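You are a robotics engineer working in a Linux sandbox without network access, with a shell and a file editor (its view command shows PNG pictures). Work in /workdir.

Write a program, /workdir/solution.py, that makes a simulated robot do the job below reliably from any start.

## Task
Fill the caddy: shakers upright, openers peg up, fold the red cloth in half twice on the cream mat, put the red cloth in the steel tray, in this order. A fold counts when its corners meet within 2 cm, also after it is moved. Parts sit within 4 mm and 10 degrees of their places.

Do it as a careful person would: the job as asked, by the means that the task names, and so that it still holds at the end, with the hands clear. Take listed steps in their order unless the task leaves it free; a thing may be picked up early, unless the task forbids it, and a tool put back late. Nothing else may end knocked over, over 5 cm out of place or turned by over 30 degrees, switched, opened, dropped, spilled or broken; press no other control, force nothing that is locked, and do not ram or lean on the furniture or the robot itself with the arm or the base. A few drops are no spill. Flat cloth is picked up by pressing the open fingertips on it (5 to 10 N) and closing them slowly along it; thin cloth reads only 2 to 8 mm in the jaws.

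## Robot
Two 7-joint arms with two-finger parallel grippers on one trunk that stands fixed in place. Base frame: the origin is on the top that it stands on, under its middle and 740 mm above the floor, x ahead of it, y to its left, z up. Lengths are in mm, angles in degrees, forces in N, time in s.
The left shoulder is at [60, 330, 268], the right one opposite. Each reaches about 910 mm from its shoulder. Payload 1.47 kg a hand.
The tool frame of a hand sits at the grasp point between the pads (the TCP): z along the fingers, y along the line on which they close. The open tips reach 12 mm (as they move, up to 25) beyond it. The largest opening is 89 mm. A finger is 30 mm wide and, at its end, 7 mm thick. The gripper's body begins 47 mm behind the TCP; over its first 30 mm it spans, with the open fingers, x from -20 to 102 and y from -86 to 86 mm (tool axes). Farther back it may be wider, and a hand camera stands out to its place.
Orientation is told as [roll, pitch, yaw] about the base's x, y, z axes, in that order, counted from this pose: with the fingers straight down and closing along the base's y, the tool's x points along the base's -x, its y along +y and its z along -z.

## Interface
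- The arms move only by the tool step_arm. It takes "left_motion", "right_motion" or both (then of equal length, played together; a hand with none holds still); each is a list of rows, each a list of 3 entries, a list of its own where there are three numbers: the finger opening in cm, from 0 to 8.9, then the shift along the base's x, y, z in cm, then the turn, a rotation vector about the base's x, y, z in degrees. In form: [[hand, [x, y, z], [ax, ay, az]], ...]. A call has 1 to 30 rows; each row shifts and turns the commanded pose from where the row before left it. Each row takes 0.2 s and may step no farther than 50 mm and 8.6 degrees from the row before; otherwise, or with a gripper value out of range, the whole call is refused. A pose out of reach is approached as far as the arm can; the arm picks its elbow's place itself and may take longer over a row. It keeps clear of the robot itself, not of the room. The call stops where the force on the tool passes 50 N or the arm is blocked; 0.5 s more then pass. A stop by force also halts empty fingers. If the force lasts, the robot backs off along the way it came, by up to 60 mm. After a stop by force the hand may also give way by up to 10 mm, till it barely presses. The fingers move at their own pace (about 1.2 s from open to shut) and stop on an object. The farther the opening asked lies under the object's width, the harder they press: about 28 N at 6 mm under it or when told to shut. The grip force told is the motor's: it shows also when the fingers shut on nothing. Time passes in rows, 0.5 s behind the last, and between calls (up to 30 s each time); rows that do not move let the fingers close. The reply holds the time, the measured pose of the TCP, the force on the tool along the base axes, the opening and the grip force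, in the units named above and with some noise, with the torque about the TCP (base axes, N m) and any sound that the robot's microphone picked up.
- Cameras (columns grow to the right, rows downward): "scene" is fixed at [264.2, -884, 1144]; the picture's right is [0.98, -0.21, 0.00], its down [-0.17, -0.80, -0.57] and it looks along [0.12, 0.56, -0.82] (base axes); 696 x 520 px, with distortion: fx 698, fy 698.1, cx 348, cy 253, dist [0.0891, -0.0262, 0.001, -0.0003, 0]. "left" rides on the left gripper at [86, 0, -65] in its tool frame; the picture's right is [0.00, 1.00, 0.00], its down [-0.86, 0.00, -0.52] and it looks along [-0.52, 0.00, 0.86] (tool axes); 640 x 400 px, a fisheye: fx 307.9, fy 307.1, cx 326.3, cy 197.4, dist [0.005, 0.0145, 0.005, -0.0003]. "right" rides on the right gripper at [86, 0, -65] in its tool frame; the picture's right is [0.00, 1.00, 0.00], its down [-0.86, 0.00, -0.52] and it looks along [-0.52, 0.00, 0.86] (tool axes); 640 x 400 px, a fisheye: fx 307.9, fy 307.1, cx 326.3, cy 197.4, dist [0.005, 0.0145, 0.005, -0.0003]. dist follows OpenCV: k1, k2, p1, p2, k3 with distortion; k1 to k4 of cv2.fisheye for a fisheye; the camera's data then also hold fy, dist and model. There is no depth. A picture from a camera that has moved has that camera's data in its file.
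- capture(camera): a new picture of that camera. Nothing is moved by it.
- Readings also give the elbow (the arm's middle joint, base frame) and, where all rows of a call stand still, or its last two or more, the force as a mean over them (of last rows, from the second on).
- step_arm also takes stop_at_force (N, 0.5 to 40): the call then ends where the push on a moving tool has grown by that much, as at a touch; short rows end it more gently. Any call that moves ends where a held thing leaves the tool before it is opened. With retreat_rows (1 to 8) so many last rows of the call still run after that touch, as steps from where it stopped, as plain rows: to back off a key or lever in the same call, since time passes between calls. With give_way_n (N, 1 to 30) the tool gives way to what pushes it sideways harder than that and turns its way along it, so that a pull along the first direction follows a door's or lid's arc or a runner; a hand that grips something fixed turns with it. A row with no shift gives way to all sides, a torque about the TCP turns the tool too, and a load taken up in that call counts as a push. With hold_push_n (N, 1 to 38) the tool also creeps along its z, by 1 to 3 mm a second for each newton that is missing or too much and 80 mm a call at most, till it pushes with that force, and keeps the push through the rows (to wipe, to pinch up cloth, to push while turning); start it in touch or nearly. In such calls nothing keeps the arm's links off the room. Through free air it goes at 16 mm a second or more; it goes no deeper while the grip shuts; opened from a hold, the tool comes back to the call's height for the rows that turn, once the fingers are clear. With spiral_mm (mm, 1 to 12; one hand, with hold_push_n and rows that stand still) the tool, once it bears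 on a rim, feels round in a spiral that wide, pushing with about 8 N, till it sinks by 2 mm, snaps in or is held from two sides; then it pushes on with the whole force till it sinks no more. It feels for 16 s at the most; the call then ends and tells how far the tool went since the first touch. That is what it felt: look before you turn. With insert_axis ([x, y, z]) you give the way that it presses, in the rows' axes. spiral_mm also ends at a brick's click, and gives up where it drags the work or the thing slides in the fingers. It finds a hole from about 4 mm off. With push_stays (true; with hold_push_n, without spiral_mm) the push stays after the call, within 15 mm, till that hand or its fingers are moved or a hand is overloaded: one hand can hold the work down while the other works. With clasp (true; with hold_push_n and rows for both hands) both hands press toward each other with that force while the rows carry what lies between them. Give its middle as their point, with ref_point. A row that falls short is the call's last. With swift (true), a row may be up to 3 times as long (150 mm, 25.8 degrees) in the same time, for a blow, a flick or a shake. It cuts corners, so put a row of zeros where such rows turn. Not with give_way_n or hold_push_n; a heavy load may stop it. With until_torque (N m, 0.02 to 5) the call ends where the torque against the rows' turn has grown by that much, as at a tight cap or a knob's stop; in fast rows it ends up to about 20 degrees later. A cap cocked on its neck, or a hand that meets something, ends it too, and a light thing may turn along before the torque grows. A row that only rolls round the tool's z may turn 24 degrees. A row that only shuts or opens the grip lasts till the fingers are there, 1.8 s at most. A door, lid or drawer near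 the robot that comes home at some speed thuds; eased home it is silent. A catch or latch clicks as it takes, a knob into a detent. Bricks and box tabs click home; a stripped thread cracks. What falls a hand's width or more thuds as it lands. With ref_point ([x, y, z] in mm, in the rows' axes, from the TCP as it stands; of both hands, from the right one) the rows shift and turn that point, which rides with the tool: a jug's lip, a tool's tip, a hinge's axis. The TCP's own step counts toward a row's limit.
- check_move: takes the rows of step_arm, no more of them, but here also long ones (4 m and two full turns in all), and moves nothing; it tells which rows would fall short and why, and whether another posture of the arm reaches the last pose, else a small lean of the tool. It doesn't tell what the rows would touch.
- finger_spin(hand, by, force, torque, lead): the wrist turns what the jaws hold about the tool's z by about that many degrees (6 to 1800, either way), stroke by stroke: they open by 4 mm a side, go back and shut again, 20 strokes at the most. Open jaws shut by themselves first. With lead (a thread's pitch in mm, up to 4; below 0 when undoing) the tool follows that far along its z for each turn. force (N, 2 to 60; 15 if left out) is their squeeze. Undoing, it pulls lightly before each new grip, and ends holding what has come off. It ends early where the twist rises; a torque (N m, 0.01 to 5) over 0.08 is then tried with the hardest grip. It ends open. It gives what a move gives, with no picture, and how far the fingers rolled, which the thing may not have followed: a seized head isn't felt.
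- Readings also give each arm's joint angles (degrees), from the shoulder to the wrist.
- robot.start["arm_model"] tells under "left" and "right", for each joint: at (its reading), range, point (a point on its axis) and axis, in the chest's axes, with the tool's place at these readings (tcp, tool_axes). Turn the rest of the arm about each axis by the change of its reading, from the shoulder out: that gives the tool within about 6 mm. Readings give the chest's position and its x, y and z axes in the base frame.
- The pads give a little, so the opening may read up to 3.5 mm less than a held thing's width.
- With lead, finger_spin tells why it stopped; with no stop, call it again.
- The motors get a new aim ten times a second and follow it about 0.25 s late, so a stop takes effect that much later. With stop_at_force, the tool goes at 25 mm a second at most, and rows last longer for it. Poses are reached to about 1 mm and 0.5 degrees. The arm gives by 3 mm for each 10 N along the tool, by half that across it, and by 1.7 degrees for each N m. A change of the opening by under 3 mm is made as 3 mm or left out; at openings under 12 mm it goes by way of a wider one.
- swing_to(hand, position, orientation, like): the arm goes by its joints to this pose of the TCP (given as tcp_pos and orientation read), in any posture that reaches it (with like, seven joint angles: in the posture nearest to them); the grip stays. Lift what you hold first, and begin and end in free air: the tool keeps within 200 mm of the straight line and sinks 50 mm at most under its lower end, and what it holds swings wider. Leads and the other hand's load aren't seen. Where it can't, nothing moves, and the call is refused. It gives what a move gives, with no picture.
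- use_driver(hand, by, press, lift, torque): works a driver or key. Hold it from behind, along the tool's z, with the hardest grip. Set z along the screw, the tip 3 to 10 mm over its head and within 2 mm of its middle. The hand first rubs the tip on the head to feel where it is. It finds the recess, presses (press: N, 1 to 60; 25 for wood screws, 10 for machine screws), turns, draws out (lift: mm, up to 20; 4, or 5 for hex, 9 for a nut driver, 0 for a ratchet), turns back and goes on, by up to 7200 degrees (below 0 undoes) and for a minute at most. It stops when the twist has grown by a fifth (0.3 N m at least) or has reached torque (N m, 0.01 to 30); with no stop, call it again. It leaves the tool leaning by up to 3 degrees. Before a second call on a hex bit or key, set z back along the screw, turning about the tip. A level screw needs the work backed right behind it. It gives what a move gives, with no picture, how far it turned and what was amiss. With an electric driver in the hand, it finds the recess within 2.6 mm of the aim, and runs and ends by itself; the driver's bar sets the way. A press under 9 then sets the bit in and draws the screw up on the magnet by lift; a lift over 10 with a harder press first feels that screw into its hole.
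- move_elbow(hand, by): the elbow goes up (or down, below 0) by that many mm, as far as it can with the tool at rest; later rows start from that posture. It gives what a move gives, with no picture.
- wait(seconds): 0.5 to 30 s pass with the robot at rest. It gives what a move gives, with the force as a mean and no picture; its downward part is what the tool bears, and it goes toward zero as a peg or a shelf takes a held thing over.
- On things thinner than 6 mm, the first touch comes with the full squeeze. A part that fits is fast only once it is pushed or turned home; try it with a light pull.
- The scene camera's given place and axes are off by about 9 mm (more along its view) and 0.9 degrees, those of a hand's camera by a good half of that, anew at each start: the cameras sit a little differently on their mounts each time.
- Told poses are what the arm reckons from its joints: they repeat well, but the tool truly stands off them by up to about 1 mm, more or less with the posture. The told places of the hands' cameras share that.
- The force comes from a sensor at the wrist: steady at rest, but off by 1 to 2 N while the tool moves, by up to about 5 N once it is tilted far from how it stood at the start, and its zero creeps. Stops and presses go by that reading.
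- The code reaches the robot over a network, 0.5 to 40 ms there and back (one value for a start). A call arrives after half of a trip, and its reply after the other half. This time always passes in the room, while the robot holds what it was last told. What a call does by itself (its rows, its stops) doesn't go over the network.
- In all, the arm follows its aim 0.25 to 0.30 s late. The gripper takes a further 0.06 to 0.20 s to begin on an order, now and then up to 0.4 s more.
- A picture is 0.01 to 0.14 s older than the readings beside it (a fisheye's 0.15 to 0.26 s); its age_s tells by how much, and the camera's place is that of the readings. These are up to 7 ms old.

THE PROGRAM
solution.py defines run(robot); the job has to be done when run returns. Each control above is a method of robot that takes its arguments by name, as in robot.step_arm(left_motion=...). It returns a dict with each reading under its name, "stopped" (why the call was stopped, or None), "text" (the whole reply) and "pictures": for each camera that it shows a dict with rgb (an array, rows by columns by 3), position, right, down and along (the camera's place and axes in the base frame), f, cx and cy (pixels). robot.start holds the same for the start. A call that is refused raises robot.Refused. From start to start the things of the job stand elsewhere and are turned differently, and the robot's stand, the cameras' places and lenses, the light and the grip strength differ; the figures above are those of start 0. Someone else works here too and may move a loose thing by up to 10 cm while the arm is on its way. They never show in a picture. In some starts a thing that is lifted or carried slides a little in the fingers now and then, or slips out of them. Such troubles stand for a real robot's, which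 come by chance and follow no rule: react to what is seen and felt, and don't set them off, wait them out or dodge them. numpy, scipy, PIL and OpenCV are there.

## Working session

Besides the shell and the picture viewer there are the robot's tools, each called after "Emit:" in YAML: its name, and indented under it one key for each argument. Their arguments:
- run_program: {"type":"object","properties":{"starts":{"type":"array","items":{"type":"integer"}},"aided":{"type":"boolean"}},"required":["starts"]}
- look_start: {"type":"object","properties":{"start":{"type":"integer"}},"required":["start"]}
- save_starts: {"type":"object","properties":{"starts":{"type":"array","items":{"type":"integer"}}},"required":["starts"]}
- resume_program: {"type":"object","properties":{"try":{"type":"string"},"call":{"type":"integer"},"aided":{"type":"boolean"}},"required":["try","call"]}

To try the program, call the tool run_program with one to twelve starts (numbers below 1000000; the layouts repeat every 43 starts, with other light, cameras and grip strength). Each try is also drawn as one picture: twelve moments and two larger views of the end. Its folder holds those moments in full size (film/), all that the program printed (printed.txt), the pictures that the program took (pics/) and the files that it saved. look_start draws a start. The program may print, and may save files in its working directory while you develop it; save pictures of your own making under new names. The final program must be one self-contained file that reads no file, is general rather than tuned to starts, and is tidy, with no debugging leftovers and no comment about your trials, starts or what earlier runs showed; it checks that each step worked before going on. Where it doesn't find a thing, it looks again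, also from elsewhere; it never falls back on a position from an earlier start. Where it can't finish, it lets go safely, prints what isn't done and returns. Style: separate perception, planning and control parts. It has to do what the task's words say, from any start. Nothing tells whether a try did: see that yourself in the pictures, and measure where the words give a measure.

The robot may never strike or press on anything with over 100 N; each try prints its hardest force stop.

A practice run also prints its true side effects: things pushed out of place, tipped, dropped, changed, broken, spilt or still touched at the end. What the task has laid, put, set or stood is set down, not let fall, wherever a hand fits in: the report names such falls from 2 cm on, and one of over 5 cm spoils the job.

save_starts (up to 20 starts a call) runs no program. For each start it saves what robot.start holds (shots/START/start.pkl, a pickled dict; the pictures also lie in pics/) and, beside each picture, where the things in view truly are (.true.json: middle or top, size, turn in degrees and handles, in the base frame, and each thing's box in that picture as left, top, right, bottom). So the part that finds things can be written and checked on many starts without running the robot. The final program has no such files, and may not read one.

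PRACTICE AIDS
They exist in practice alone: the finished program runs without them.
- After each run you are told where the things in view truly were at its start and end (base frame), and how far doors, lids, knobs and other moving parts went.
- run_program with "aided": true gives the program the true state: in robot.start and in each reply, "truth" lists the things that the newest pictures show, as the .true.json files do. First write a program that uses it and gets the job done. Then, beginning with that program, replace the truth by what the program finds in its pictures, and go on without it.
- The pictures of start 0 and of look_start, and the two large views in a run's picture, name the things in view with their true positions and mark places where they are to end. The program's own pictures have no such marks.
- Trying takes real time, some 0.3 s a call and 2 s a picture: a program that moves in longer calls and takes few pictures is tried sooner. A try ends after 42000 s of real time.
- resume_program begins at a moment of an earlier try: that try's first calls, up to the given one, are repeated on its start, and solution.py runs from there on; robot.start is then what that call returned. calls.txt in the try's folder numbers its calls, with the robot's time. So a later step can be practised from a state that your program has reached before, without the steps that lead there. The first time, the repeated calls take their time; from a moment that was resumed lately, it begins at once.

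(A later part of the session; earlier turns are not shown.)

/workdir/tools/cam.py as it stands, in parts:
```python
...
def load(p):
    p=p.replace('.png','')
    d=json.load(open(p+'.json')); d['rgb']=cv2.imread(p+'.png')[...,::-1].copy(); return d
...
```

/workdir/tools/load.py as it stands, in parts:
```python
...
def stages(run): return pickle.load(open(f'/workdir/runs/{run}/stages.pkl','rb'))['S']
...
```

```bash
cd /workdir; cat src/35_plan.py src/60_caddy.py
```

```text
# ---------------------------------------------------------------- planning: ways, looks and parts

HOVER = 165.0            # height of the TCP from which a part is measured and approached
ENTRY = 12.0             # height of a carried part's foot over the caddy before it goes in
SWINGS = (0.0, 25.0, -25.0)
WIDE_SWINGS = (*SWINGS, 55.0, -55.0)


def ranked(arm, room, poses, opening, costs, least_gap=1.0, swing=0.0):
    """The usable poses as (cost, pose, joints), with tight places and strained postures last."""
    joints, slack = arm.postures(poses, swing)
    gaps = clearances(arm, room, poses, joints, opening)
    strain = np.maximum(25 - slack, 0) / 8 + np.maximum(20 - abs(joints[:, 5]), 0) / 5 + abs(swing) / 25
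    costs = np.array(costs) + strain + abs(joints[:, 4]) / 60 + abs(joints[:, 6]) / 200 + np.maximum(16 - gaps, 0) / 3
    return [(costs[i], arm.wound(poses[i], joints[i]), joints[i]) for i in np.argsort(costs)
            if slack[i] > 4 and gaps[i] >= least_gap]


def passable(arm, room, joints, way, opening, least_gap=1.0):
    """The posture at the end of a way that the arm can follow without touching anything, or None."""
    path = arm.follow(joints, way)
    if len(path) == len(way) and clearances(arm, room, way, path, opening).min() >= least_gap:
        return path[-1]
    return None


def plan_travel(arm, room, start, joints, goal, opening):
    """A way through the free air to a pose: up, round the shoulder and down. None if there is none."""
    for rise in (0, 60, 130):
        ends = [pose.at_height(max(pose.point[2], HOVER + rise)) for pose in (start, goal)]
        way = straight(start, ends[0]) + arm.arc(*ends) + straight(ends[1], goal)
        postures, slack = arm.postures(way)
        if passable(arm, room, joints, way, opening) is not None or (
                slack.min() > 2 and abs(np.diff(postures, axis=0)).max() < 60
                and clearances(arm, room, way, postures, opening).min() >= 1.0):
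            return way
    return None


def plan_looks(arm, room, target, distance, yaws, aims):
    """Poses from which the camera sees the target, best from straight above. By the aims it may
    look past the target, which brings that out of the way of the fingers."""
    poses, costs = [], []
    for yaw, lean in itertools.product(yaws, (0, 15, 30, 45)):
        place = target + distance * (np.cos(np.radians(lean)) * UP - np.sin(np.radians(lean)) * heading(yaw))
        for aim in aims:
            pose = Pose(place, yaw, CAMERA_LEAN - lean - aim).carrying(CAMERA, place)
            if pose.point[2] >= HOVER - 25:
                poses.append(pose)
                costs.append(lean / 12 + aim / 40)
    return [choice[1:] for choice in ranked(arm, room, poses, WIDEST, costs, 15.0)] if poses else []


@dataclass(frozen=True)
class Transfer:
    """How a part gets to its goal. `joints` is the posture over the grip."""
    grip: Pose
    joints: np.ndarray
    opening: float
    seat: Pose           # with the part at its goal


def grip_on(part, yaw, tilt):
    """The pose that grips an upright part by its upper half, or a lying one near its head."""
    kind, reach = part.kind, tip_reach(2 * part.kind.radius)
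    pose = Pose(part.foot, yaw, tilt)
    if part.upright:
        return pose.carrying(UP * (reach - 13), part.foot + UP * (kind.length - 21))
    # The fingers' lowest corner ends under the part's axis, and the corner nearest to its foot
    # far enough from the foot to stay above the caddy.
    corners = np.array([[x, 0.0, reach] for x in (-FINGER_HALF_WIDTH, FINGER_HALF_WIDTH)]) @ pose.axes.T
    along = CADDY_TOP - CADDY_FLOOR + 1.5 - (corners @ part.axis).min()
    return pose.moved(part.axis * along - UP * (min(kind.radius - 2, 12.0) + corners[:, 2].min()))


def grip_choices(part, goal):
    """Ways to hold a part, as (cost, tilt and yaws at the grip, tilt and yaws at the goal)."""
    any_yaw, angle = np.arange(0, 360, 10), bearing(part.axis)
    if part.upright:
        return [(abs(tilt) / 12, tilt, any_yaw, tilt, any_yaw) for tilt in (0, -12, -22, -32, 15)]
    if goal.upright:
        return ([(abs(tilt + 25) / 10, tilt, [angle + 180], tilt + 90, any_yaw) for tilt in (-15, -20, -25, -30)]
                + [(3.0, tilt, [angle], tilt - 90, any_yaw) for tilt in (55, 62)])
    return [(abs(tilt) / 12, tilt, [angle + turn], tilt, [bearing(goal.axis) + turn])
            for tilt in (0, -20, -30, 20, 40, 55) for turn in (0, 180)]


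def plan_carry(arm, room, load, start, joints, goal):
    """The lowest clear way on which the hand brings its load to a pose, and the posture there; or None."""
    for rise in (0, 20, 45, 75, 110):
        ends = [pose.at_height(max(start.point[2], goal.point[2]) + rise) for pose in (start, goal)]
        across = arm.arc(*ends)
        if room.gaps(placed_balls([ends[0], *across], part_balls(load))).min() >= ENTRY - 3:
            way = straight(start, ends[0], 25.0) + across + straight(ends[1], goal, 25.0)
            path = arm.follow(joints, way)
            if len(path) < len(way):
                break
            if clearances(arm, room, way, path, 2 * load.kind.radius).min() >= 1.0:
                return way, path[-1]
    return None


def entry_of(seat):
    return seat.moved(UP * (CADDY_TOP - CADDY_FLOOR + ENTRY))


def sightings(arm, room, load, seat):
    """Poses near a seat from which the camera sees the load's hole past the load, the best first."""
    rim = ring(level(seat.to_base(load.foot), CADDY_TOP), load.kind.radius + 5, 8)
    poses, costs = [], []
    shifts = np.arange(-120.0, 121.0, 20.0)
    for x, y, rise in itertools.product(shifts, shifts, (0.0, 54.0)):
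        pose = entry_of(seat).moved([x, y, rise])
        eye, held = pose.to_base(CAMERA), load.carried_by(pose)
        right, down, along = ((rim - eye) @ pose.axes @ CAMERA_AXES).T
        if ((abs(right) < 0.8 * along).all() and (abs(down / along + 0.2) < 0.4).all()
                and not hidden(eye, rim, [held, *room.seated]).any() and room.gaps(part_balls(held)) > ENTRY - 3):
            poses.append(pose)
            costs.append(np.linalg.norm((rim.mean(axis=0) - eye)[:2]) / 20 + np.hypot(x, y) / 80 + rise / 25
                         + max(25 - room.inland(held.foot), 0) / 20)
    found = [choice for swing in SWINGS if poses
             for choice in ranked(arm, room, poses, 2 * load.kind.radius, costs, swing=swing)[:2]]
    return [pose for _, pose, _ in sorted(found, key=lambda choice: choice[0]) if abs(pose.yaw - seat.yaw) < 1]


def plan_sighting(arm, room, load, start, joints, seat):
    """The way to a sighting from which the hand gets on to the seat, or None."""
    for pose in sightings(arm, room, load, seat)[:3]:
        there = plan_carry(arm, room, load, start, joints, pose)
        if there is not None and plan_lowering(arm, room, load, pose, there[1], seat) is not None:
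            return there[0]
    return None


def plan_lowering(arm, room, load, start, joints, seat):
    """The way to just over a seat to which the hand can then go straight down, or None."""
    way, posture = plan_carry(arm, room, load, start, joints, entry_of(seat)) or (None, None)
    if way is None or passable(arm, room, posture, straight(way[-1], seat), 2 * load.kind.radius) is None:
        return None
    return way


def plan_seats(arm, room, goal, foot, tilt, yaws):
    """Poses, as (cost, pose), that hold a part at its goal; `foot` is its foot in the tool frame."""
    turn = room.caddy.angle if goal.upright else 0.0
    seats = [Pose(goal.foot, yaw + turn, tilt).carrying(foot, goal.foot) for yaw in yaws]
    found = {}
    for swing in SWINGS:
        for cost, seat, _ in ranked(arm, room, seats, 2 * goal.kind.radius + 10, [0] * len(seats), swing=swing):
            found.setdefault(round(seat.yaw), (cost, seat))
    return sorted(found.values(), key=lambda choice: choice[0])[:10]


def plan_grips(arm, room, part, tilt, yaws):
    """Grips to which the open hand can go straight down, as (cost, transfer without a seat, posture at the grip)."""
    opening = 2 * part.kind.radius + (24 if part.upright else 10)
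    grips = [grip_on(part, yaw, tilt) for yaw in yaws]
    for swing in WIDE_SWINGS:
        for cost, grip, _ in ranked(arm, room, grips, opening, [0] * len(grips), swing=swing)[:6]:
            hover = grip.at_height(HOVER)
            (joints,), (slack,) = arm.postures([hover], swing)
            if slack > 4 and abs(arm.wound(hover, joints).yaw - hover.yaw) < 1:
                lowered = passable(arm, room, joints, [hover, *straight(hover, grip, 25.0)], opening)
                if lowered is not None:
                    yield cost + max(12 - abs(lowered[5]), 0) / 3, Transfer(grip, joints, opening, None), lowered


def plan_transfer(arm, room, part, goal):
    """The best way to bring a part to a goal in the caddy or on the table, or None."""
    others = room.without(part)
    plan_way = plan_sighting if goal.in_caddy else plan_lowering
    pairs = []
    for cost, tilt, yaws, seat_tilt, seat_yaws in grip_choices(part, goal):
        starts = list(itertools.islice(plan_grips(arm, others, part, tilt, yaws), 6))
        if starts:
            ends = plan_seats(arm, others, goal, starts[0][1].grip.to_tool(part.foot), seat_tilt, seat_yaws)
            pairs += [(cost + a + b + abs(start.grip.yaw - seat.yaw) / 150, replace(start, seat=seat), posture)
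                      for (a, start, posture), (b, seat) in itertools.product(starts, ends)]
    for _, transfer, posture in sorted(pairs, key=lambda pair: pair[0])[:40]:
        if plan_way(arm, others, part.held_in(transfer.grip), transfer.grip, posture, transfer.seat) is not None:
            return transfer
    return None


def plan_shunt(arm, room, part, goal):
    """A way to move an awkward part to a free place from which it can reach its goal, or None."""
    others = room.without(part)
    if not any(next(plan_grips(arm, others, part, tilt, yaws), None) for _, tilt, yaws, *_ in grip_choices(part, part)):
        return None
    moved = []
    for place in Grid(room.caddy.at(0), (500, 500), 35.0, room.caddy.angle).points.reshape(-1, 3):
        away = heading(bearing(place - arm.shoulder))
        moved.append(Part(part.kind, level(place, 0), UP) if part.upright else
                     Part(part.kind, level(place, part.kind.radius) - away * part.kind.length / 2, away))
    moved.sort(key=lambda there: np.linalg.norm(there.middle - part.middle) / 3
               + abs(np.linalg.norm(level(there.middle - arm.shoulder, 0)) - 360))
    for there in itertools.islice(filter(others.bare, moved), 10):
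        transfer = plan_transfer(arm, room, part, there)
        if transfer is not None and plan_transfer(arm, others, there, goal) is not None:
            return there, transfer
    return None


# ---------------------------------------------------------------- control: filling the caddy

RIGHT = ("right",)
DEPTH = CADDY_TOP - CADDY_FLOOR
# Where the hole is felt for, along and across the hand: a part may have slid in the fingers.
PROBES = ((0, 0), (2, 0), (-2, 0), (4, 0), (-4, 0), (0, 1.6), (0, -1.6), (6, 0), (-6, 0))


class CaddyFiller:
    """Puts the shakers and then the openers into their holes with the right hand."""

    def __init__(self, rig, scout):
        self.rig, self.scout, self.room, self.arm = rig, scout, scout.room, rig.arms["right"]
        self.load = None        # the held part, in the tool frame
        self.missed = None      # the part that last seemed gone at the look just before the grip

    def fill(self):
        for attempt in range(14):
            try:
                if attempt:
                    self.rig.rise("right", HOVER)
                    self.scout.find_parts_anew()
                while len(self.room.filled) < len(HOLES):
                    self.move_part()
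                self.scout.check_caddy()
                if len(self.room.filled) == len(HOLES):
                    return
                print("! A part is not in its hole: looking for it.")
            except Failure as failure:
                print(f"! Looking again, because {failure}.")
        raise Failure("not every part got into its hole")

    def move_part(self):
        hole, part, goal, transfer = self.approach()
        self.take(part, transfer.grip)
        try:
            if goal.in_caddy:
                self.insert(hole, transfer.seat)
                self.room.filled |= {hole}
            else:
                self.set_down(transfer.seat.carrying(self.load.foot, goal.foot))
                self.room.loose += (goal,)
        except Failure:
            if self.holds():
                self.put_back(transfer.grip)
            raise
        finally:
            self.release()

    def choose(self):
        """The next hole, its part, where that goes now and how. Shakers come before openers."""
        goals = {hole: seated(self.room.caddy, hole) for hole in range(len(HOLES)) if hole not in self.room.filled}
        holes = sorted(goals, key=lambda hole: np.linalg.norm(goals[hole].foot - self.arm.shoulder))
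        for openers in (False, True):
            jobs = [(hole, part) for hole in holes for part in self.room.loose
                    if part.kind is goals[hole].kind and (part.kind is OPENER) == openers]
            for hole, part in jobs:
                if (transfer := plan_transfer(self.arm, self.room, part, goals[hole])) is not None:
                    return hole, part, goals[hole], transfer
            for hole, part in jobs:
                if (shunt := plan_shunt(self.arm, self.room, part, goals[hole])) is not None:
                    return hole, part, *shunt
        raise Failure(f"the hand cannot get at the {goals[holes[0]].kind.name}")

    def approach(self):
        """Brings the open hand over the next part and measures it from there."""
        for _ in range(4):
            hole, part, goal, transfer = self.choose()
            self.rig.travel("right", self.room, transfer.grip.at_height(HOVER), transfer.joints, transfer.opening)
            seen = self.measure(part)
            print("  seen", part.kind.name, part.foot.round(1), seen and (seen.foot.round(1), round(float(bearing(seen.axis) - bearing(part.axis)), 1)))
            if seen is None:
                break
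            self.room.loose = (*self.room.without(part).loose, seen)
            turn = wrap(bearing(seen.axis) - bearing(part.axis))
            if np.linalg.norm(seen.middle - part.middle) < 8 and abs(turn) < 12:
                grip = grip_on(seen, transfer.grip.yaw + turn, transfer.grip.tilt)
                return hole, seen, goal, replace(transfer, grip=grip)
        raise Failure(f"the {part.kind.name} is not where it was")

    def measure(self, part):
        """Measures a part from here and, if a glare spoils that, from beside here."""
        hover = self.rig.pose("right")
        asides = [hover.moved(heading(hover.yaw + turn) * 60) for turn in (90, -90, 0, 180)]
        pictures = [self.scout.look()]
        seen = measure_part(pictures, part)
        for pose in [pose for pose in asides if passable(self.arm, self.room, self.rig.joints("right"), straight(
                hover, pose), self.rig.opening["right"], 10.0) is not None][:2]:
            if seen is None:
                self.rig.move({"right": [pose]}, still=1)
                pictures.append(self.scout.look())
                seen = measure_part(pictures, part)
        return seen

    def holds(self):
        return self.load is not None and -4.5 < self.rig.width("right") - 2 * self.load.kind.radius < 2.5

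    def take(self, part, grip):
        rig = self.rig
        rig.move({"right": [grip.at_height(HOVER), grip.moved(UP * (45 if part.upright else 25))]}, still=1)
        seen, score = fit_part([self.scout.look()], part, (4.0, 2.0))
        print("  again", round(score, 2), (seen.middle - part.middle).round(1))
        found_again = self.missed is not None and np.linalg.norm(self.missed.middle - part.middle) < 4
        if not found_again and (score < 0.25 or np.linalg.norm(seen.middle - part.middle) > 9):
            self.missed = part
            raise Failure(f"the {part.kind.name} has moved")
        if rig.feel("right", [grip, grip], 9.0):
            raise Failure(f"the fingers met something on the way to the {part.kind.name}")
        rig.grip(RIGHT, 2 * part.kind.radius - 8)
        self.load = part.held_in(rig.pose("right"))
        if not self.holds():
            self.release()
            raise Failure(f"the {part.kind.name} is not between the fingers")
        self.room.loose = self.room.without(part).loose

    def carry(self, plan_way, seat):
        room = replace(self.room, allowance=1.5)
        way = plan_way(self.arm, room, self.load, self.rig.pose("right"), self.rig.joints("right"), seat)
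        if way is None:
            raise Failure(f"there is no clear way for the {self.load.kind.name}")
        self.rig.move({"right": way}, still=2)
        if not self.holds():
            raise Failure(f"the {self.load.kind.name} slipped out of the fingers")

    def sight(self, hole, seat):
        """Carries the part to where its hole is in view, and tells the seat as measured from there."""
        room = self.room
        for _ in range(3):
            seat = seat.carrying(self.load.foot, seated(room.caddy, hole).foot)
            self.carry(plan_sighting, seat)
            pictures, held = [self.scout.look()], [self.load.carried_by(self.rig.pose("right"))]
            caddy, share = fit_caddy(pictures, room.caddy, room.filled, held)
            print("  caddy", caddy.middle.round(1), round(caddy.angle, 1), "share", round(share, 2), "shift", (seated(caddy, hole).foot - seated(room.caddy, hole).foot).round(1))
            if share > 0.55:
                room.caddy = caddy
                return seat.carrying(self.load.foot, seated(caddy, hole).foot)
            if (caddy := find_caddy(pictures, room.filled, held)) is None:
                break
            seat, room.caddy = replace(seat, yaw=seat.yaw + wrap(caddy.angle - room.caddy.angle)), caddy
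        raise Failure("the caddy is not where it was")

    def insert(self, hole, seat):
        """Lowers the held part to the floor of its hole, and tries beside there if it meets the rim."""
        rig = self.rig
        seat = self.sight(hole, seat)
        self.carry(plan_lowering, seat)
        for along, across in PROBES:
            aim = seat.moved(heading(seat.yaw) * along + heading(seat.yaw + 90) * across)
            rig.move({"right": [aim.at_height(rig.pose("right").point[2])]})
            if self.sinks(aim) or self.sinks(aim):
                print("  inserted", hole, (rig.pose("right").point - seat.point).round(1))
                return
            print("! rim", hole, along, across, (rig.pose("right").point - seat.point).round(1))
            rig.move({"right": [rig.pose("right").moved(UP * 6)]})
        raise Failure(f"the {self.load.kind.name} does not go into its hole")

    def sinks(self, seat):
        """Lowers the held part until it meets something; tells whether that is the floor of its hole."""
        heights = [*np.arange(DEPTH + 8, DEPTH - 5, -1.7), *np.arange(DEPTH - 8, 3, -4.0), *np.arange(3, -6, -2.0)]
        now = self.rig.pose("right").point[2] - seat.point[2]
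        self.rig.feel("right", [seat.moved(UP * height) for height in heights if height < now], 4.0)
        if not self.holds():
            raise Failure(f"the {self.load.kind.name} slipped out of the fingers")
        return self.rig.pose("right").point[2] < seat.point[2] + DEPTH / 2

    def set_down(self, seat):
        self.carry(plan_lowering, seat)
        self.rig.feel("right", [seat.moved(UP * 10), seat.moved(-UP * 3)], 4.0, step=3.0)

    def put_back(self, grip):
        """Sets the held part down where it was, or else right under the hand."""
        try:
            self.set_down(grip)
        except Failure:
            self.rig.feel("right", [self.rig.pose("right").at_height(20.0)], 4.0)

    def release(self):
        """Lets go and draws the fingers back and up."""
        width, self.load = 2 * self.load.kind.radius, None
        pose = self.rig.pose("right").moved(UP * 1.0)
        self.rig.move({"right": [pose]})
        self.rig.grip(RIGHT, max(width, self.rig.width("right")) + 9)
        self.rig.move({"right": [pose.moved(-pose.axes[:, 2] * 25)]}, step=25.0)
        self.rig.rise("right", HOVER)
```

```bash
cd /workdir; sed -n '/^def find_sheet/,/^def /p' src/25_find.py | head -40; sed -n '/^def find_cloth/,$p' src/25_find.py; cat tools/tow.py; cat tools/f4.py; cat tools/load.py
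```

```text
def find_sheet(pictures, colours, size, z):
    """The mat or the tray, with its angle pointing away from the robot; or None."""
    box, score = find_box(pictures, colours, size, z, 20.0)
    if score < 0.45:
        return None
    box = replace(box, angle=box.angle if heading(box.angle) @ box.middle > 0 else box.angle + 180)
    return fit_edges(pictures, box, *box_outline(np.array(size)),
                     lambda picture, profiles: -picture.share(["table"], profiles), (10.0, 5.0))[0]


def hidden(eye, points, parts):
def find_cloth(pictures, near, angle):
    """The cloth near a place, at that place's height, or None if the pictures do not show all of
    its corners. These are counted from the side that runs about along `angle`."""
    grid = Grid(near, (640, 640), 1.0)
    points = grid.points[cloth_mask(pictures, grid)]
    if len(points) < 5000:
        return None
    angle += wrap(4 * (cv2.minAreaRect(points[:, :2].astype(np.float32))[2] - angle)) / 4
    corners = np.array([outermost(points, angle + turn) for turn in (-135, -45, 45, 135)])
    round_corners = np.concatenate([ring(corner, 10.0, 8) for corner in corners])
    return Cloth(corners) if (mean_share(pictures, COLOURS, round_corners) > 0).all() else None


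def find_cloth_corner(picture, near, direction):
    """The cloth's corner that points in a direction, if it is in view near a place; else None."""
    grid = Grid(near, (130, 130), 1.0, direction - 45)
    points = grid.points[cloth_mask([picture], grid)]
    if len(points) < 1500:
        return None
    corner = outermost(points, direction)
    in_view = np.isfinite(picture.share(["cloth"], ring(corner, 10.0, 8))).all()
    return corner if in_view and np.linalg.norm(corner - near) < 35 else None


def cloth_shift(picture, cloth, corners):
    """How far these corners of the cloth lie from where they were; None if the picture shows none of them near there."""
    course = bearing(cloth.corners[1] - cloth.corners[0])
    seen = {k: find_cloth_corner(picture, cloth.corners[k], course - 135 + 90 * k) for k in corners}
    shifts = [corner - cloth.corners[k] for k, corner in seen.items() if corner is not None]
    return np.mean(shifts, axis=0) if shifts else None


def stripes_angle(picture, near, angle):
    """The direction of the cloth's stripes round a place that is nearest to `angle`; None if too few are in view."""
    grid = Grid(near, (220, 220), 1.0)
    in_view = np.isfinite(picture.share(["cloth"], grid.points))
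    inside = ndimage.binary_erosion(cloth_mask([picture], grid) & in_view, iterations=6)
    if inside.sum() < 4000:
        return None
    view = cv2.GaussianBlur(np.nan_to_num(picture.sample(picture.brightness, grid.points)), (0, 0), 1.5)
    up, right = np.gradient(view)
    slopes = (right + 1j * up)[inside]
    return angle + wrap(np.angle((abs(slopes) * np.exp(4j * np.angle(slopes))).sum(), deg=True) - 4 * angle) / 4
import sys; sys.path.insert(0,'/workdir/tools')
from load import *
from st import runs,I,loc
for r in runs(sys.argv[1]):
    run=r.split('/')[-1]
    try: S=stages(run)
    except Exception: continue
    for i,s in enumerate(S):
        if s['tag']=='tow':
            T=s['tray']; tip=lambda x:loc(T,Pose(**x['poses'][0]).to_base(UP*25)); op=lambda x:loc(T,np.array(x['t']['own_corners'])[3])
            hd=lambda x:round(bearing(tip(x)-op(x)))
            o=f"{run[9:]} w{S[i-1]['w'][0]} from {I(tip(S[i-1]))} {hd(S[i-1])} | at {I(tip(s))} hd {hd(s)} len {np.linalg.norm(tip(s)-op(s)):.0f} model {wrap(s['packet']['angle']-T['angle']):.0f} stripes {s['stripes'] and round(wrap(s['stripes']-bearing(PACKET)-T['angle']))}"
            if len(S)>i+2:
                h=loc(T,S[i+2]['t']['corners'])
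                o+=f" | laid {I(tip(S[i+1]))} hd {hd(S[i+1])} | hull {I(h)} z{I(np.array(S[i+2]['t']['corners'])[:,2])} top {S[i+2]['t']['top_z']:.0f}"
            print(o)
import sys; sys.path.insert(0,'/workdir/tools')
from load import *
from st import runs,I,sp,loc
# per stage: c0-c3 | c1-c2 | c2-c3 (rotated into the packet's axes at the end), z1 z2
for r in runs(sys.argv[1]):
    try: D=pickle.load(open(r+'/stages.pkl','rb'))
    except Exception: continue
    S=D['S']; o=r.split('start')[1]+': '+' '.join(f'{k}={v}'.replace(' ','') for k,v in D['v'].items() if k!='start'); seen=0
    for i,s in enumerate(S):
        t=s['tag']; c=s.get('c')
        if c is None: continue

        if t=='m1': seen=1; o+=f" m1 {I(c[0]-c[3])}{I(c[1]-c[2])}t{s['t']['top_z']:.0f}"
        if t=='lift' and seen==1: o+=f" w{s['w'][0]}/{s['w'][1]} lift{I(c[1]-c[2])}"
        if t in('laid','pat') and seen==1: o+=f" {t}{I(c[1]-c[2])}{I(c[2]-c[3])}"+(f"z{I(s['z'][1:3])}" if t=='pat' else '')
        if t=='m2': seen=2; o+=f" m2 {I(c[0]-c[3])}{I(c[1]-c[2])}{I(c[2]-c[3])}z{I(s['z'][1:3])}*{sp(np.c_[c,s['z']]):.0f}* t{s['t']['top_z']:.0f} s{Cloth(s['seen_cloth']).sides[0,1]:.0f}"
    print(o)
import sys,glob,json,pickle,cv2,numpy as np,os
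G={}
exec(''.join(open(f).read() for f in sorted(glob.glob('/workdir/src/*.py'))),G)
def shot(path):
    j=json.load(open(path.replace('.png','.json'))); j['rgb']=cv2.imread(path)[...,::-1].copy(); return j
def pic(run,n,cam='right'):
    m,t=pickle.load(open(f'/workdir/runs/{run}/mount.pkl','rb')); return G['Picture'](shot(f'/workdir/runs/{run}/pics/{int(n):03d}_{cam}.png'),m,t)
def pics(run,cam='right'): return sorted(int(os.path.basename(f)[:3]) for f in glob.glob(f'/workdir/runs/{run}/pics/*_{cam}.png'))[1:]
globals().update({k:v for k,v in G.items() if not k.startswith('__')})
def captures(run,cam='right'):
    """spy call number -> picture number"""
    ns=[n for n,name,kw,r in pickle.load(open(f'/workdir/runs/{run}/log.pkl','rb')) if name=='capture' and kw['camera']==cam]
    return dict(zip(ns,pics(run,cam)))
def stages(run): return pickle.load(open(f'/workdir/runs/{run}/stages.pkl','rb'))['S']
def stage_pic(run,s,cam='right'):
    c=captures(run,cam); return pic(run,c[max(n for n in c if n<=s['n'])],cam)
def topview(p,g):
    px=p.project(g.points).astype(np.float32); return cv2.remap(p.shot['rgb'][...,::-1],px[...,0],px[...,1],1)
```

```bash
cd /workdir; python3 tools/tow.py 028 2>&1 | tail -40; python3 tools/tow.py 027 2>&1 | tail -30
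```

```text
0 w7.2 from [-141,334] -36 | at [-60,-87] hd -76 len 172 model -78 stripes -81 | laid [59,-46] hd -28 | hull [[-76,-101],[86,-59],[81,62],[-104,38]] z[5,19,17,6] top 37
1 w3.6 from [-97,333] -37 | at [-60,-88] hd -95 len 185 model -81 stripes -94 | laid [77,-40] hd -41 | hull [[-80,-58],[104,-57],[107,91],[-77,86]] z[16,17,15,14] top 25
2 w7.7 from [-132,353] -49 | at [-60,-87] hd -84 len 179 model -80 stripes -88 | laid [71,-47] hd -35 | hull [[-76,-84],[102,-56],[107,64],[-82,61]] z[11,35,5,7] top 39
3 w4.8 from [-101,340] -40 | at [-60,-87] hd -84 len 181 model -80 stripes -90 | laid [71,-46] hd -28 | hull [[-91,-98],[93,-73],[88,47],[-103,46]] z[7,30,15,7] top 30
4 w6.8 from [-51,330] -30 | at [-60,-88] hd -70 len 176 model -84 stripes -74 | laid [49,-56] hd -22 | hull [[-98,-116],[88,-87],[65,42],[-121,14]] z[36,24,12,7] top 41
12 w6.0 from [-86,328] -44 | at [-60,-88] hd -86 len 167 model -82 stripes -92 | laid [74,-44] hd -27 | hull [[-60,-100],[104,-58],[97,67],[-86,39]] z[11,19,7,7] top 39
13 w4.1 from [-72,376] -43 | at [-60,-87] hd -107 len 176 model -84 stripes -106 | laid [94,-37] hd -41 | hull [[130,-46],[112,88],[-42,83],[-43,-57]] z[26,6,13,21] top 42
14 w6.1 from [-130,346] -39 | at [-60,-87] hd -75 len 165 model -80 stripes -77 | laid [56,-50] hd -29 | hull [[-75,-102],[90,-59],[82,67],[-99,33]] z[22,11,5,7] top 42
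22 w6.4 from [-75,339] -38 | at [-60,-87] hd -61 len 177 model -84 stripes -74 | laid [50,-55] hd -4 | hull [[-84,-150],[85,-76],[42,46],[-133,-16]] z[13,27,14,13] top 39
23 w4.0 from [-33,348] -44 | at [-60,-88] hd -103 len 173 model -87 stripes -100 | laid [79,-37] hd -43 | hull [[114,-62],[120,83],[-63,91],[-71,-53]] z[25,5,5,21] top 27
0 w6.8 from [-139,371] -25 | at [-59,-87] hd -76 len 174 model -79 stripes -88 | laid [71,-46] hd -27 | hull [[-71,-97],[112,-63],[104,61],[-95,37]] z[21,10,6,7] top 30
1 w6.3 from [-97,334] -42 | at [-60,-88] hd -76 len 182 model -81 stripes -84 | laid [59,-46] hd -27 | hull [[-97,-98],[88,-77],[76,54],[-114,39]] z[21,22,9,7] top 30
2 w10.0 from [-119,350] -42 | at [-61,-87] hd -75 len 177 model -80 stripes -80 | laid [55,-52] hd -29 | hull [[-87,-101],[92,-71],[77,52],[-105,36]] z[20,31,18,6] top 31
4 w6.8 from [-48,336] -35 | at [-59,-87] hd -81 len 176 model -85 stripes -89 | laid [70,-47] hd -26 | hull [[-81,-102],[106,-85],[94,47],[-94,36]] z[21,22,11,7] top 27
5 w3.9 from [-126,350] -46 | at [-61,-88] hd -103 len 170 model -80 stripes -91 | laid [74,-44] hd -52 | hull [[103,-59],[129,52],[-69,78],[-63,-68]] z[20,17,5,5] top 40
9 w6.4 from [-80,364] -29 | at [-60,-87] hd -85 len 171 model -83 stripes -87 | laid [68,-46] hd -29 | hull [[-80,-101],[106,-73],[88,54],[-92,39]] z[5,17,20,6] top 32
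12 w2.8 from [-69,349] -35 | at [-60,-88] hd -93 len 180 model -83 stripes -96 | laid [77,-40] hd -35 | hull [[-84,-68],[100,-75],[103,73],[-84,70]] z[22,14,12,14] top 28
13 w6.9 from [-73,379] -22 | at [-60,-87] hd -75 len 173 model -83 stripes -80 | laid [56,-53] hd -27 | hull [[-91,-104],[88,-69],[74,49],[-109,30]] z[24,34,16,6] top 34
14 w6.5 from [-124,342] -44 | at [-60,-87] hd -82 len 181 model -80 stripes -85 | laid [65,-46] hd -30 | hull [[-79,-96],[89,-59],[93,58],[-97,50]] z[8,19,16,6] top 40
22 w4.8 from [-118,328] -42 | at [-60,-88] hd -70 len 179 model -80 stripes -78 | laid [55,-48] hd -21 | hull [[-104,-101],[81,-78],[59,53],[-126,24]] z[13,18,9,14] top 41
23 w7.7 from [-9,382] -25 | at [-61,-87] hd -89 len 170 model -89 stripes -96 | laid [76,-40] hd -28 | hull [[-60,-95],[108,-56],[109,61],[-79,46]] z[18,20,16,7] top 42
```

```bash
cd /workdir; cat tools/f2.py tools/st.py; python3 tools/f2.py 028 2>&1 | tail -14; python3 tools/f4.py 028; ls runs | tail -13 | head -3; python3 - <<'E'
import pickle
S=pickle.load(open('/workdir/runs/'+sorted(__import__('os').listdir('/workdir/runs'))[-3]+'/stages.pkl','rb'))['S']
print(S[-1]['t'])
E
```

```text
import sys; sys.path.insert(0,'/workdir/tools')
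from load import *
from st import runs,I,loc,sp
for r in runs(sys.argv[1]):
    try: D=pickle.load(open(r+'/stages.pkl','rb'))
    except Exception: print(r[-8:],'-'); continue
    S=D['S']; o=r.split('start')[1]+': '+' '.join(f'{k}={v}'.replace(' ','') for k,v in D['v'].items() if k!='start'); folds=0
    for i,s in enumerate(S):
        t=s['tag']; c=s.get('c')
        if t=='pre' and S[i-1]['tag']=='m1':
            m=S[i-1]; c=m['c']; h=m['hull']; far=h[np.argsort(h[:,0])[2:]].mean(0)
            o+=f" at R{I(s['tips'][0]-(c[2]+c[3])/2)} L{I(s['tips'][1]-far)}"
        if t=='lift' and i>3: o+=f" w{s['w'][0]}"+(f"/{s['w'][1]}" if s['w'][1]<20 else '')
        if t=='m1' and S[i-1]['tag']=='laid': o+=f" L{I(c[0]-c[3])} R{I(c[1]-c[2])}"
        if t=='m2' and S[i-1]['tag']=='laid':
            d=c-c[3]; o+=f" *{sp(np.c_[c,s['z']]):.0f}* {I(d[:3])[1:-1]}"+(f" z{I(s['z'])}" if s['z'].max()>12 else '')+f" t{s['t']['top_z']:.0f}"
            if S[i-2]['tag']=='tow': o+=f" out{(abs(loc(s['tray'],s['t']['corners']))-(132,102)).max():.0f}"
    print(o)
import sys,glob,pickle,numpy as np,itertools
def runs(n): return sorted(glob.glob(f'/workdir/runs/{n}_start*'),key=lambda r:int(r.split('start')[1]))
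def I(x): return str(np.round(x).astype(int).tolist()).replace(' ','')
sp=lambda c:max(np.linalg.norm(a-b) for a,b in itertools.combinations(c,2))
def loc(P,pts):
    a=np.radians(P['angle']); return (np.array(pts,float)-P['middle'])[...,:2]@np.array([[np.cos(a),-np.sin(a)],[np.sin(a),np.cos(a)]])
if __name__=='__main__':
  for run in runs(sys.argv[1]):
    try: D=pickle.load(open(run+'/stages.pkl','rb'))
    except Exception: print(run,'-'); continue
    o=run.split('start')[1]+': '+' '.join(f'{k}={v}'.replace(' ','') for k,v in D['v'].items() if k!='start'); last=None; picks=0
    for s in D['S']:
        t=s['tag']
        if t=='lift': o+=f" w{s['w'][0]}/{s['w'][1]}"; picks+=1
        if t[0]!='m' or t=='m0' or 'c' not in s or not (picks or last=='m2a'): continue
        last=t
        c=s['c']; picks=0
        if t=='m1': o+=f" |1 L{I(c[0]-c[3])} R{I(c[1]-c[2])}"
        else:
            d=c-c[3]; o+=f" |2 *{sp(c):.0f}/{sp(np.c_[c,s['z']]):.0f}* 0{I(d[0])} 1{I(d[1])} 2{I(d[2])} z{I(s['z'])}"
            if c[3][1]<-100: o+=f" tray{I(loc(s['tray'],s['seen_cloth']))}"
    print(o)
0: il=171 at R[16,-129] L[-19,-131] w6.8/2.5 w7.2 *21* [-10,4],[-10,-2],[1,-9] z[6,15,19,5] t37 out-1
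1: il=181 at R[18,-127] L[-9,-131] w6.7/2.3 w3.6 *18* [-11,3],[-14,6],[-10,-3] z[6,14,19,5] t25 out-11
2: il=171 PAT1=(25,34,15) L[-11,4] R[-7,3] at R[15,-129] L[-22,-132] w6.8/2.4 w7.7 *19* [-8,5],[-6,0],[4,-4] z[7,17,18,5] t39 out-18
3: il=181 PAT1=(25,34,15) L[-11,4] R[-6,3] at R[13,-129] L[-12,-134] w6.8/2.4 w4.8 *19* [-10,4],[-14,-2],[-3,-11] z[7,15,17,5] t30 out-4
4: il=171 LEFT=(0,40) at R[15,-128] L[-22,-132] w8.1/2.9 w6.8 *18* [-8,6],[-7,6],[5,-1] z[7,13,18,5] t41 out14
5: il=181 LEFT=(0,40) at R[1,-131] L[-7,-130] w2.7/2.4 w3.6/2.1 w3.6/3.6 w13.5/3.6
9: il=161 at R[14,-129] L[-32,-131] w6.7/2.3
12: il=187 PAT1=(32,17,0) at R[15,-128] L[-5,-131] w7.2/2.0 w6.0 *21* [-8,5],[-11,1],[4,-6] z[7,14,20,5] t39 out-2
13: il=171 PAT1=(32,17,0) LEFT=(7,27) at R[16,-128] L[-21,-129] w6.9/2.4 w4.1 *15* [-5,5],[-10,9],[-1,4] z[7,13,17,5] t42 out-2
14: il=181 PAT1=(20,22,0) LEFT=(7,27) at R[16,-131] L[-12,-132] w6.5/2.3 w6.1 *19* [-9,3],[-10,-1],[1,-7] z[7,15,20,5] t42 out-0
22: il=161 PAT1=(32,17,0) LEFT=(0,40) at R[-5,-131] L[-47,-117] w6.9/2.0 w6.4 *34* [-5,-3],[1,26],[8,20] z[29,13,18,6] t39 out48
23: il=171 PAT1=(20,22,0) LEFT=(-30,45) at R[17,-128] L[-19,-131] w1.9/2.4 w4.8/2.9 w4.0 *21* [-4,8],[-16,13],[-13,2] z[6,5,17,5] t27 out-11
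0: il=171 m1 [-11,5][-8,2]t19 w6.8/2.5 lift[-8,0] laid[-8,2][-7,-38] pat[-10,6][-6,-3]z[6,7] m2 [-12,4][-11,7][-6,-5]z[14,19]*19* t24 s129 m2 [-10,4][-11,7][1,-9]z[15,19]*21* t37 s127
1: il=181 m1 [-11,4][-6,1]t18 w6.7/2.3 lift[-5,0] laid[-5,2][-7,-34] pat[-9,6][-4,3]z[6,7] m2 [-12,3][-9,6][-5,1]z[15,18]*19* t38 s146 m2 [-11,3][-4,9][-10,-3]z[14,19]*18* t25 s151
2: il=171 PAT1=(25,34,15) m1 [-11,4][-7,3]t20 w6.8/2.4 lift[-8,-1] laid[-8,2][-5,-39] pat[-12,19][1,-20]z[14,24] m2 [-10,5][-7,5][-4,-3]z[15,18]*16* t25 s141 m2 [-8,5][-10,4][4,-4]z[17,18]*19* t39 s131
3: il=181 PAT1=(25,34,15) m1 [-11,4][-6,3]t20 w6.8/2.4 lift[-8,0] laid[-9,2][-8,-42] pat[-9,7][-6,-8]z[7,7] m2 [-11,4][-10,8][-6,-10]z[15,18]*19* t27 s131 m2 [-10,4][-11,9][-3,-11]z[15,17]*19* t30 s128
4: il=171 LEFT=(0,40) m1 [-10,6][-8,3]t19 w8.1/2.9 lift[-8,-1] laid[-8,1][-2,-35] pat[-12,6][5,1]z[7,7] m2 [-8,6][-12,6][5,-1]z[15,17]*18* t28 s137 m2 [-8,6][-12,6][5,-1]z[13,18]*18* t41 s136 m2 [-8,6][-12,6][5,-1]z[13,18]*18* t41 s135 m2 [-8,6][-12,6][5,-1]z[13,18]*18* t41 s135 m2 [-8,6][-12,6][5,-1]z[13,18]*18* t41 s134
5: il=181 LEFT=(0,40) m1 [-31,2][-4,-2]t18 w2.7/2.4 lift[-5,35] m2 [-32,-2][-4,10][-32,-277]z[7,5]*279* t24 s280 m2 [-38,-8][-1,-1][-41,-274]z[11,5]*278* t23 s267 m2 [-43,-14][4,-6][-39,-273]z[7,9]*281* t23 s270 m2 [-43,-13][-101,170][59,-175]z[21,33]*198* t46 s120
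9: il=161 m1 [-11,5][-8,4]t19 w6.7/2.3 lift[-10,0] laid[-9,2][-4,-35] pat[-11,9][3,1]z[6,7] m2 [-10,6][-11,11][2,-4]z[17,22]*22* t35 s117
12: il=187 PAT1=(32,17,0) m1 [-9,5][-7,3]t19 w7.2/2.0 lift[-7,0] laid[-7,1][-5,-39] pat[-11,6][-1,-3]z[7,7] m2 [-8,6][-12,8][-1,-6]z[15,19]*19* t29 s141 m2 [-8,5][-15,6][4,-6]z[14,20]*21* t39 s130
13: il=171 PAT1=(32,17,0) LEFT=(7,27) m1 [-12,4][-6,2]t19 w6.9/2.4 lift[-9,-1] laid[-11,2][-3,-34] pat[-13,18][0,-13]z[11,24] m2 [-11,3][-10,1][-4,5]z[13,16]*17* t26 s147 m2 [-5,5][-9,5][-1,4]z[13,17]*15* t42 s123 m2 [-5,5][-9,5][-1,4]z[13,17]*15* t42 s140
14: il=181 PAT1=(20,22,0) LEFT=(7,27) m1 [-10,3][-4,3]t18 w6.5/2.3 lift[-7,0] laid[-7,2][-4,-39] pat[-13,6][3,-1]z[7,7] m2 [-9,5][-13,7][3,-4]z[15,20]*20* t31 s126 m2 [-9,3][-11,6][1,-7]z[15,20]*19* t42 s130
22: il=161 PAT1=(32,17,0) LEFT=(0,40) m1 [-19,5][-3,1]t17 w6.9/2.0 lift[-8,0] laid[-7,4][-20,-38] pat[-3,7][-8,-5]z[5,7] m2 [-19,3][-2,9][14,14]z[11,17]*38* t31 s142 m2 [-5,-3][-7,6][8,20]z[13,18]*34* t39 s136 m2 [-5,-3][-7,6][8,20]z[13,18]*34* t39 s135 m2 [-5,-3][-7,6][8,20]z[13,18]*34* t39 s135 m2 [-5,-3][-7,6][8,20]z[13,18]*34* t39 s135
23: il=171 PAT1=(20,22,0) LEFT=(-30,45) m1 [-10,7][-7,4]t18 w1.9/2.4 lift[-6,27] m2 [-9,5][-9,6][2,-279]z[22,5]*284* t22 s281 m2 [-8,8][-4,8][-12,6]z[5,18]*22* t24 s136 m2 [-4,8][-3,11][-13,2]z[5,17]*21* t27 s146
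027_start9
028_start0
028_start1
{'name': 'red cloth', 'centre': [712.0, -133.0, 10.0], 'corners': [[706.0, -244.0, 36.0], [819.0, -94.0, 24.0], [713.0, -17.0, 12.0], [599.0, -167.0, 7.0]], 'top_z': 41.0, 'own_corners': [[599.0, -167.0, 7.0], [600.0, -166.0, 13.0], [613.0, -162.0, 18.0], [609.0, -165.0, 5.0]], 'lies_open': 0.26}
```

```bash
cd /workdir; cat tools/p.py tools/ed.py; sed -n '/^class Room/,$p' src/30_arm.py; grep -n "def clearances" -B32 -A12 src/30_arm.py | head -90
```

```text
import sys,time; sys.path.insert(0,'/workdir/tools')
from load import *
import load
def setup(st):
    start=pickle.load(open(f'shots/{st}/start.pkl','rb')); T={}
    for f in glob.glob(f'shots/{st}/**/*.true.json',recursive=True)+glob.glob(f'shots/{st+43}/**/*.true.json',recursive=True):
        t=json.load(open(f)); T.update({x['name']:x for x in (t if isinstance(t,list) else t['things'])})
    mat=Placed(level(T['cream mat']['top'],0),T['cream mat']['yaw']+90); mat=replace(mat,angle=wrap(2*mat.angle)/2)
    T.setdefault('steel tray',dict(centre=mat.at(205,-295),yaw=mat.angle)); T.setdefault('stall caddy',dict(centre=mat.at(-80,-365),yaw=mat.angle))
    tray=Placed(level(T['steel tray']['centre'],0),mat.angle+wrap(2*(T['steel tray']['yaw']-mat.angle))/2)
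    cn=[n for n in T if 'caddy' in n][0]; c=T[cn]
    caddy=Placed(level(c.get('centre',c.get('top')),CADDY_TOP),c['yaw'])
    room=Room(mat=mat,tray=tray,wall=Placed(mat.at(365),mat.angle),caddy=caddy,filled=frozenset(range(5)))
    o=np.array(T['red cloth']['own_corners'],float)[[1,2,3,0]]*(1,1,0)
    return start,room,Cloth(o),c
def check(st):
    start,room,cloth,c=setup(st); arms={s:Arm(start,s) for s in SIDES}; t=time.time()
    G=load.G; strokes,mid=plan_first_fold(arms,room,cloth); t1=time.time()-t; half=Cloth(Placed(mid,room.mat.angle).corners((191,283))); packet=Cloth(Placed(mid+heading(room.mat.angle+90)*70,room.mat.angle).corners((191,141))); c1=0
    if strokes is None: print(st,'NONE'); return
    s2,cost=plan_second_fold(arms,room,half); tw=plan_tow(arms['right'],room,packet); k=packet.corners
    J=lambda x:str(x.joints[[1,2,6]].round().astype(int).tolist()).replace(' ','')
    f=lambda s:' '.join(J(x) for x in s.values())
    print(st,room.mat.middle[:2].round(),round(room.mat.angle),'end',room.mat.local(k[1]).round(),f'{t1:.1f}s',f(strokes),'|',round(cost,1),f(s2),'|',tw and J(tw))
if __name__=='__main__':
  for st in sys.argv[1:]:
    if '=' in st: exec(st,load.G); print(st)
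    else: check(int(st))
import os
def sub(f,old,new):
    f=next(p for p in (f'/workdir/src/{f}',f'/workdir/src/{f}.py',f'/workdir/{f}',f) if os.path.isfile(p))
    s=open(f).read(); assert s.count(old)==1,(f,s.count(old),old[:60]); open(f,'w').write(s.replace(old,new))
class Room:
    """What is known of the table. `filled` holds the numbers of the caddy's filled holes;
    with an `allowance` the things count as that much smaller; `other_arm` holds balls that cover it."""
    mat: Placed = None
    wall: Placed = None
    tray: Placed = None
    caddy: Placed = None
    loose: tuple = ()
    filled: frozenset = frozenset()
    allowance: float = 0.0
    other_arm: tuple = ()

    @property
    def seated(self):
        return [seated(self.caddy, hole) for hole in self.filled]

    def without(self, part):
        return replace(self, loose=tuple(other for other in self.loose if other is not part))

    def floor(self, points):
        """The height on which a part would rest at the points."""
        boxes = ((self.mat, MAT_SIZE, MAT_TOP), (self.tray, TRAY_SIZE, TRAY_FLOOR), (self.caddy, CADDY_SIZE, CADDY_TOP))
        return np.max([top * (abs(box.local(points)) < np.array(size) / 2).all(axis=-1)
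                       for box, size, top in boxes], axis=0)

    def inland(self, point):
        """How far at least a point is from the table's edge, going by what stands on the table."""
        corners = np.concatenate([self.mat.corners(MAT_SIZE), self.tray.corners(TRAY_SIZE),
                                  self.caddy.corners(CADDY_SIZE)])
        return cv2.pointPolygonTest(cv2.convexHull(corners[:, :2].astype(np.float32)), point[:2].tolist(), True)

    def bare(self, part):
        """Whether a part would rest on the bare table there, with room round it."""
        balls = part_balls(part)
        off_mat = (abs(self.mat.local(balls[:, :3])) > np.array(MAT_SIZE) / 2 + 8).any(axis=1).all()
        return off_mat and self.inland(part.middle) > 25 and self.gaps(balls * (1, 1, 0, 1) + (0, 0, 10, 0), steep=10.0) > 20

    def gaps(self, balls, steep=1.0):
        """The least distance of each set of balls from the things in the room. Heights over the
        table, the mat and the caddy count `steep` times, for the fingers may come close to these."""
        points, radii = balls[..., :3], balls[..., 3] - self.allowance

        def over(top):
            return (points[..., 2] - radii - top) * steep + radii

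        gaps = [over(0.0), np.hypot(points[..., 0], points[..., 1]) - MAST_RADIUS]
        if self.wall is not None:
            gaps.append(-self.wall.local(points)[..., 0] - 20)
        for box, size, height in ((self.mat, MAT_SIZE, over(MAT_TOP)), (self.caddy, CADDY_SIZE, over(CADDY_TOP)),
                                  (self.tray, TRAY_SIZE, points[..., 2] - TRAY_RIM)):
            if box is not None:
                beyond = abs(box.local(points)) - np.array(size) / 2
                gaps.append(outside(beyond[..., 0], beyond[..., 1], height))
        for part in (*self.loose, *self.seated):
            along = (points - part.middle) @ part.axis
            aside = np.linalg.norm(points - part.middle - along[..., None] * part.axis, axis=-1)
            gaps.append(outside(abs(along) - part.kind.length / 2, aside - part.kind.radius))
        gaps += [np.linalg.norm(points - ball[:3], axis=-1) - ball[3] for ball in self.other_arm]
        return (np.min(gaps, axis=0) - radii).min(axis=-1)


def placed_balls(poses, balls):
    """Balls of the tool frame in the base frame, one set a pose."""
    return np.array([np.c_[pose.to_base(balls[:, :3]), balls[:, 3]] for pose in poses])


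def arm_balls(arm, poses, joints, opening):
    """Balls that cover the hand and the arm, one set a pose."""
    return np.concatenate([placed_balls(poses, hand_balls(opening)), arm.link_balls(joints) + (0, 0, 0, 8)], axis=1)


def clearances(arm, room, poses, joints, opening):
    """For each pose: how clear the hand and the arm are of the room and of the robot itself."""
    hand, links = placed_balls(poses, hand_balls(opening)), arm.link_balls(joints)
    spoke = hand[..., :3] - arm.shoulder
    base = outside(np.hypot(spoke[..., 0], spoke[..., 1]) - BASE_RADIUS, spoke[..., 2]) - hand[..., 3]
    upper = links[:, None, :5] - hand[:, :, None] * (1, 1, 1, -1)
    own = np.minimum(base.min(axis=1), (np.linalg.norm(upper[..., :3], axis=-1) - upper[..., 3]).min(axis=(1, 2)))
    return np.min([room.gaps(hand, steep=6.0), room.gaps(links[:, 2:]), own], axis=0)
196-        table, the mat and the caddy count `steep` times, for the fingers may come close to these."""
197-        points, radii = balls[..., :3], balls[..., 3] - self.allowance
198-
199-        def over(top):
200-            return (points[..., 2] - radii - top) * steep + radii
201-
202-        gaps = [over(0.0), np.hypot(points[..., 0], points[..., 1]) - MAST_RADIUS]
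203-        if self.wall is not None:
204-            gaps.append(-self.wall.local(points)[..., 0] - 20)
205-        for box, size, height in ((self.mat, MAT_SIZE, over(MAT_TOP)), (self.caddy, CADDY_SIZE, over(CADDY_TOP)),
206-                                  (self.tray, TRAY_SIZE, points[..., 2] - TRAY_RIM)):
207-            if box is not None:
208-                beyond = abs(box.local(points)) - np.array(size) / 2
209-                gaps.append(outside(beyond[..., 0], beyond[..., 1], height))
210-        for part in (*self.loose, *self.seated):
211-            along = (points - part.middle) @ part.axis
212-            aside = np.linalg.norm(points - part.middle - along[..., None] * part.axis, axis=-1)
213-            gaps.append(outside(abs(along) - part.kind.length / 2, aside - part.kind.radius))
214-        gaps += [np.linalg.norm(points - ball[:3], axis=-1) - ball[3] for ball in self.other_arm]
215-        return (np.min(gaps, axis=0) - radii).min(axis=-1)
216-
217-
218-def placed_balls(poses, balls):
219-    """Balls of the tool frame in the base frame, one set a pose."""
220-    return np.array([np.c_[pose.to_base(balls[:, :3]), balls[:, 3]] for pose in poses])
221-
222-
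223-def arm_balls(arm, poses, joints, opening):
224-    """Balls that cover the hand and the arm, one set a pose."""
225-    return np.concatenate([placed_balls(poses, hand_balls(opening)), arm.link_balls(joints) + (0, 0, 0, 8)], axis=1)
226-
227-
228:def clearances(arm, room, poses, joints, opening):
229-    """For each pose: how clear the hand and the arm are of the room and of the robot itself."""
230-    hand, links = placed_balls(poses, hand_balls(opening)), arm.link_balls(joints)
231-    spoke = hand[..., :3] - arm.shoulder
232-    base = outside(np.hypot(spoke[..., 0], spoke[..., 1]) - BASE_RADIUS, spoke[..., 2]) - hand[..., 3]
233-    upper = links[:, None, :5] - hand[:, :, None] * (1, 1, 1, -1)
234-    own = np.minimum(base.min(axis=1), (np.linalg.norm(upper[..., :3], axis=-1) - upper[..., 3]).min(axis=(1, 2)))
235-    return np.min([room.gaps(hand, steep=6.0), room.gaps(links[:, 2:]), own], axis=0)
```

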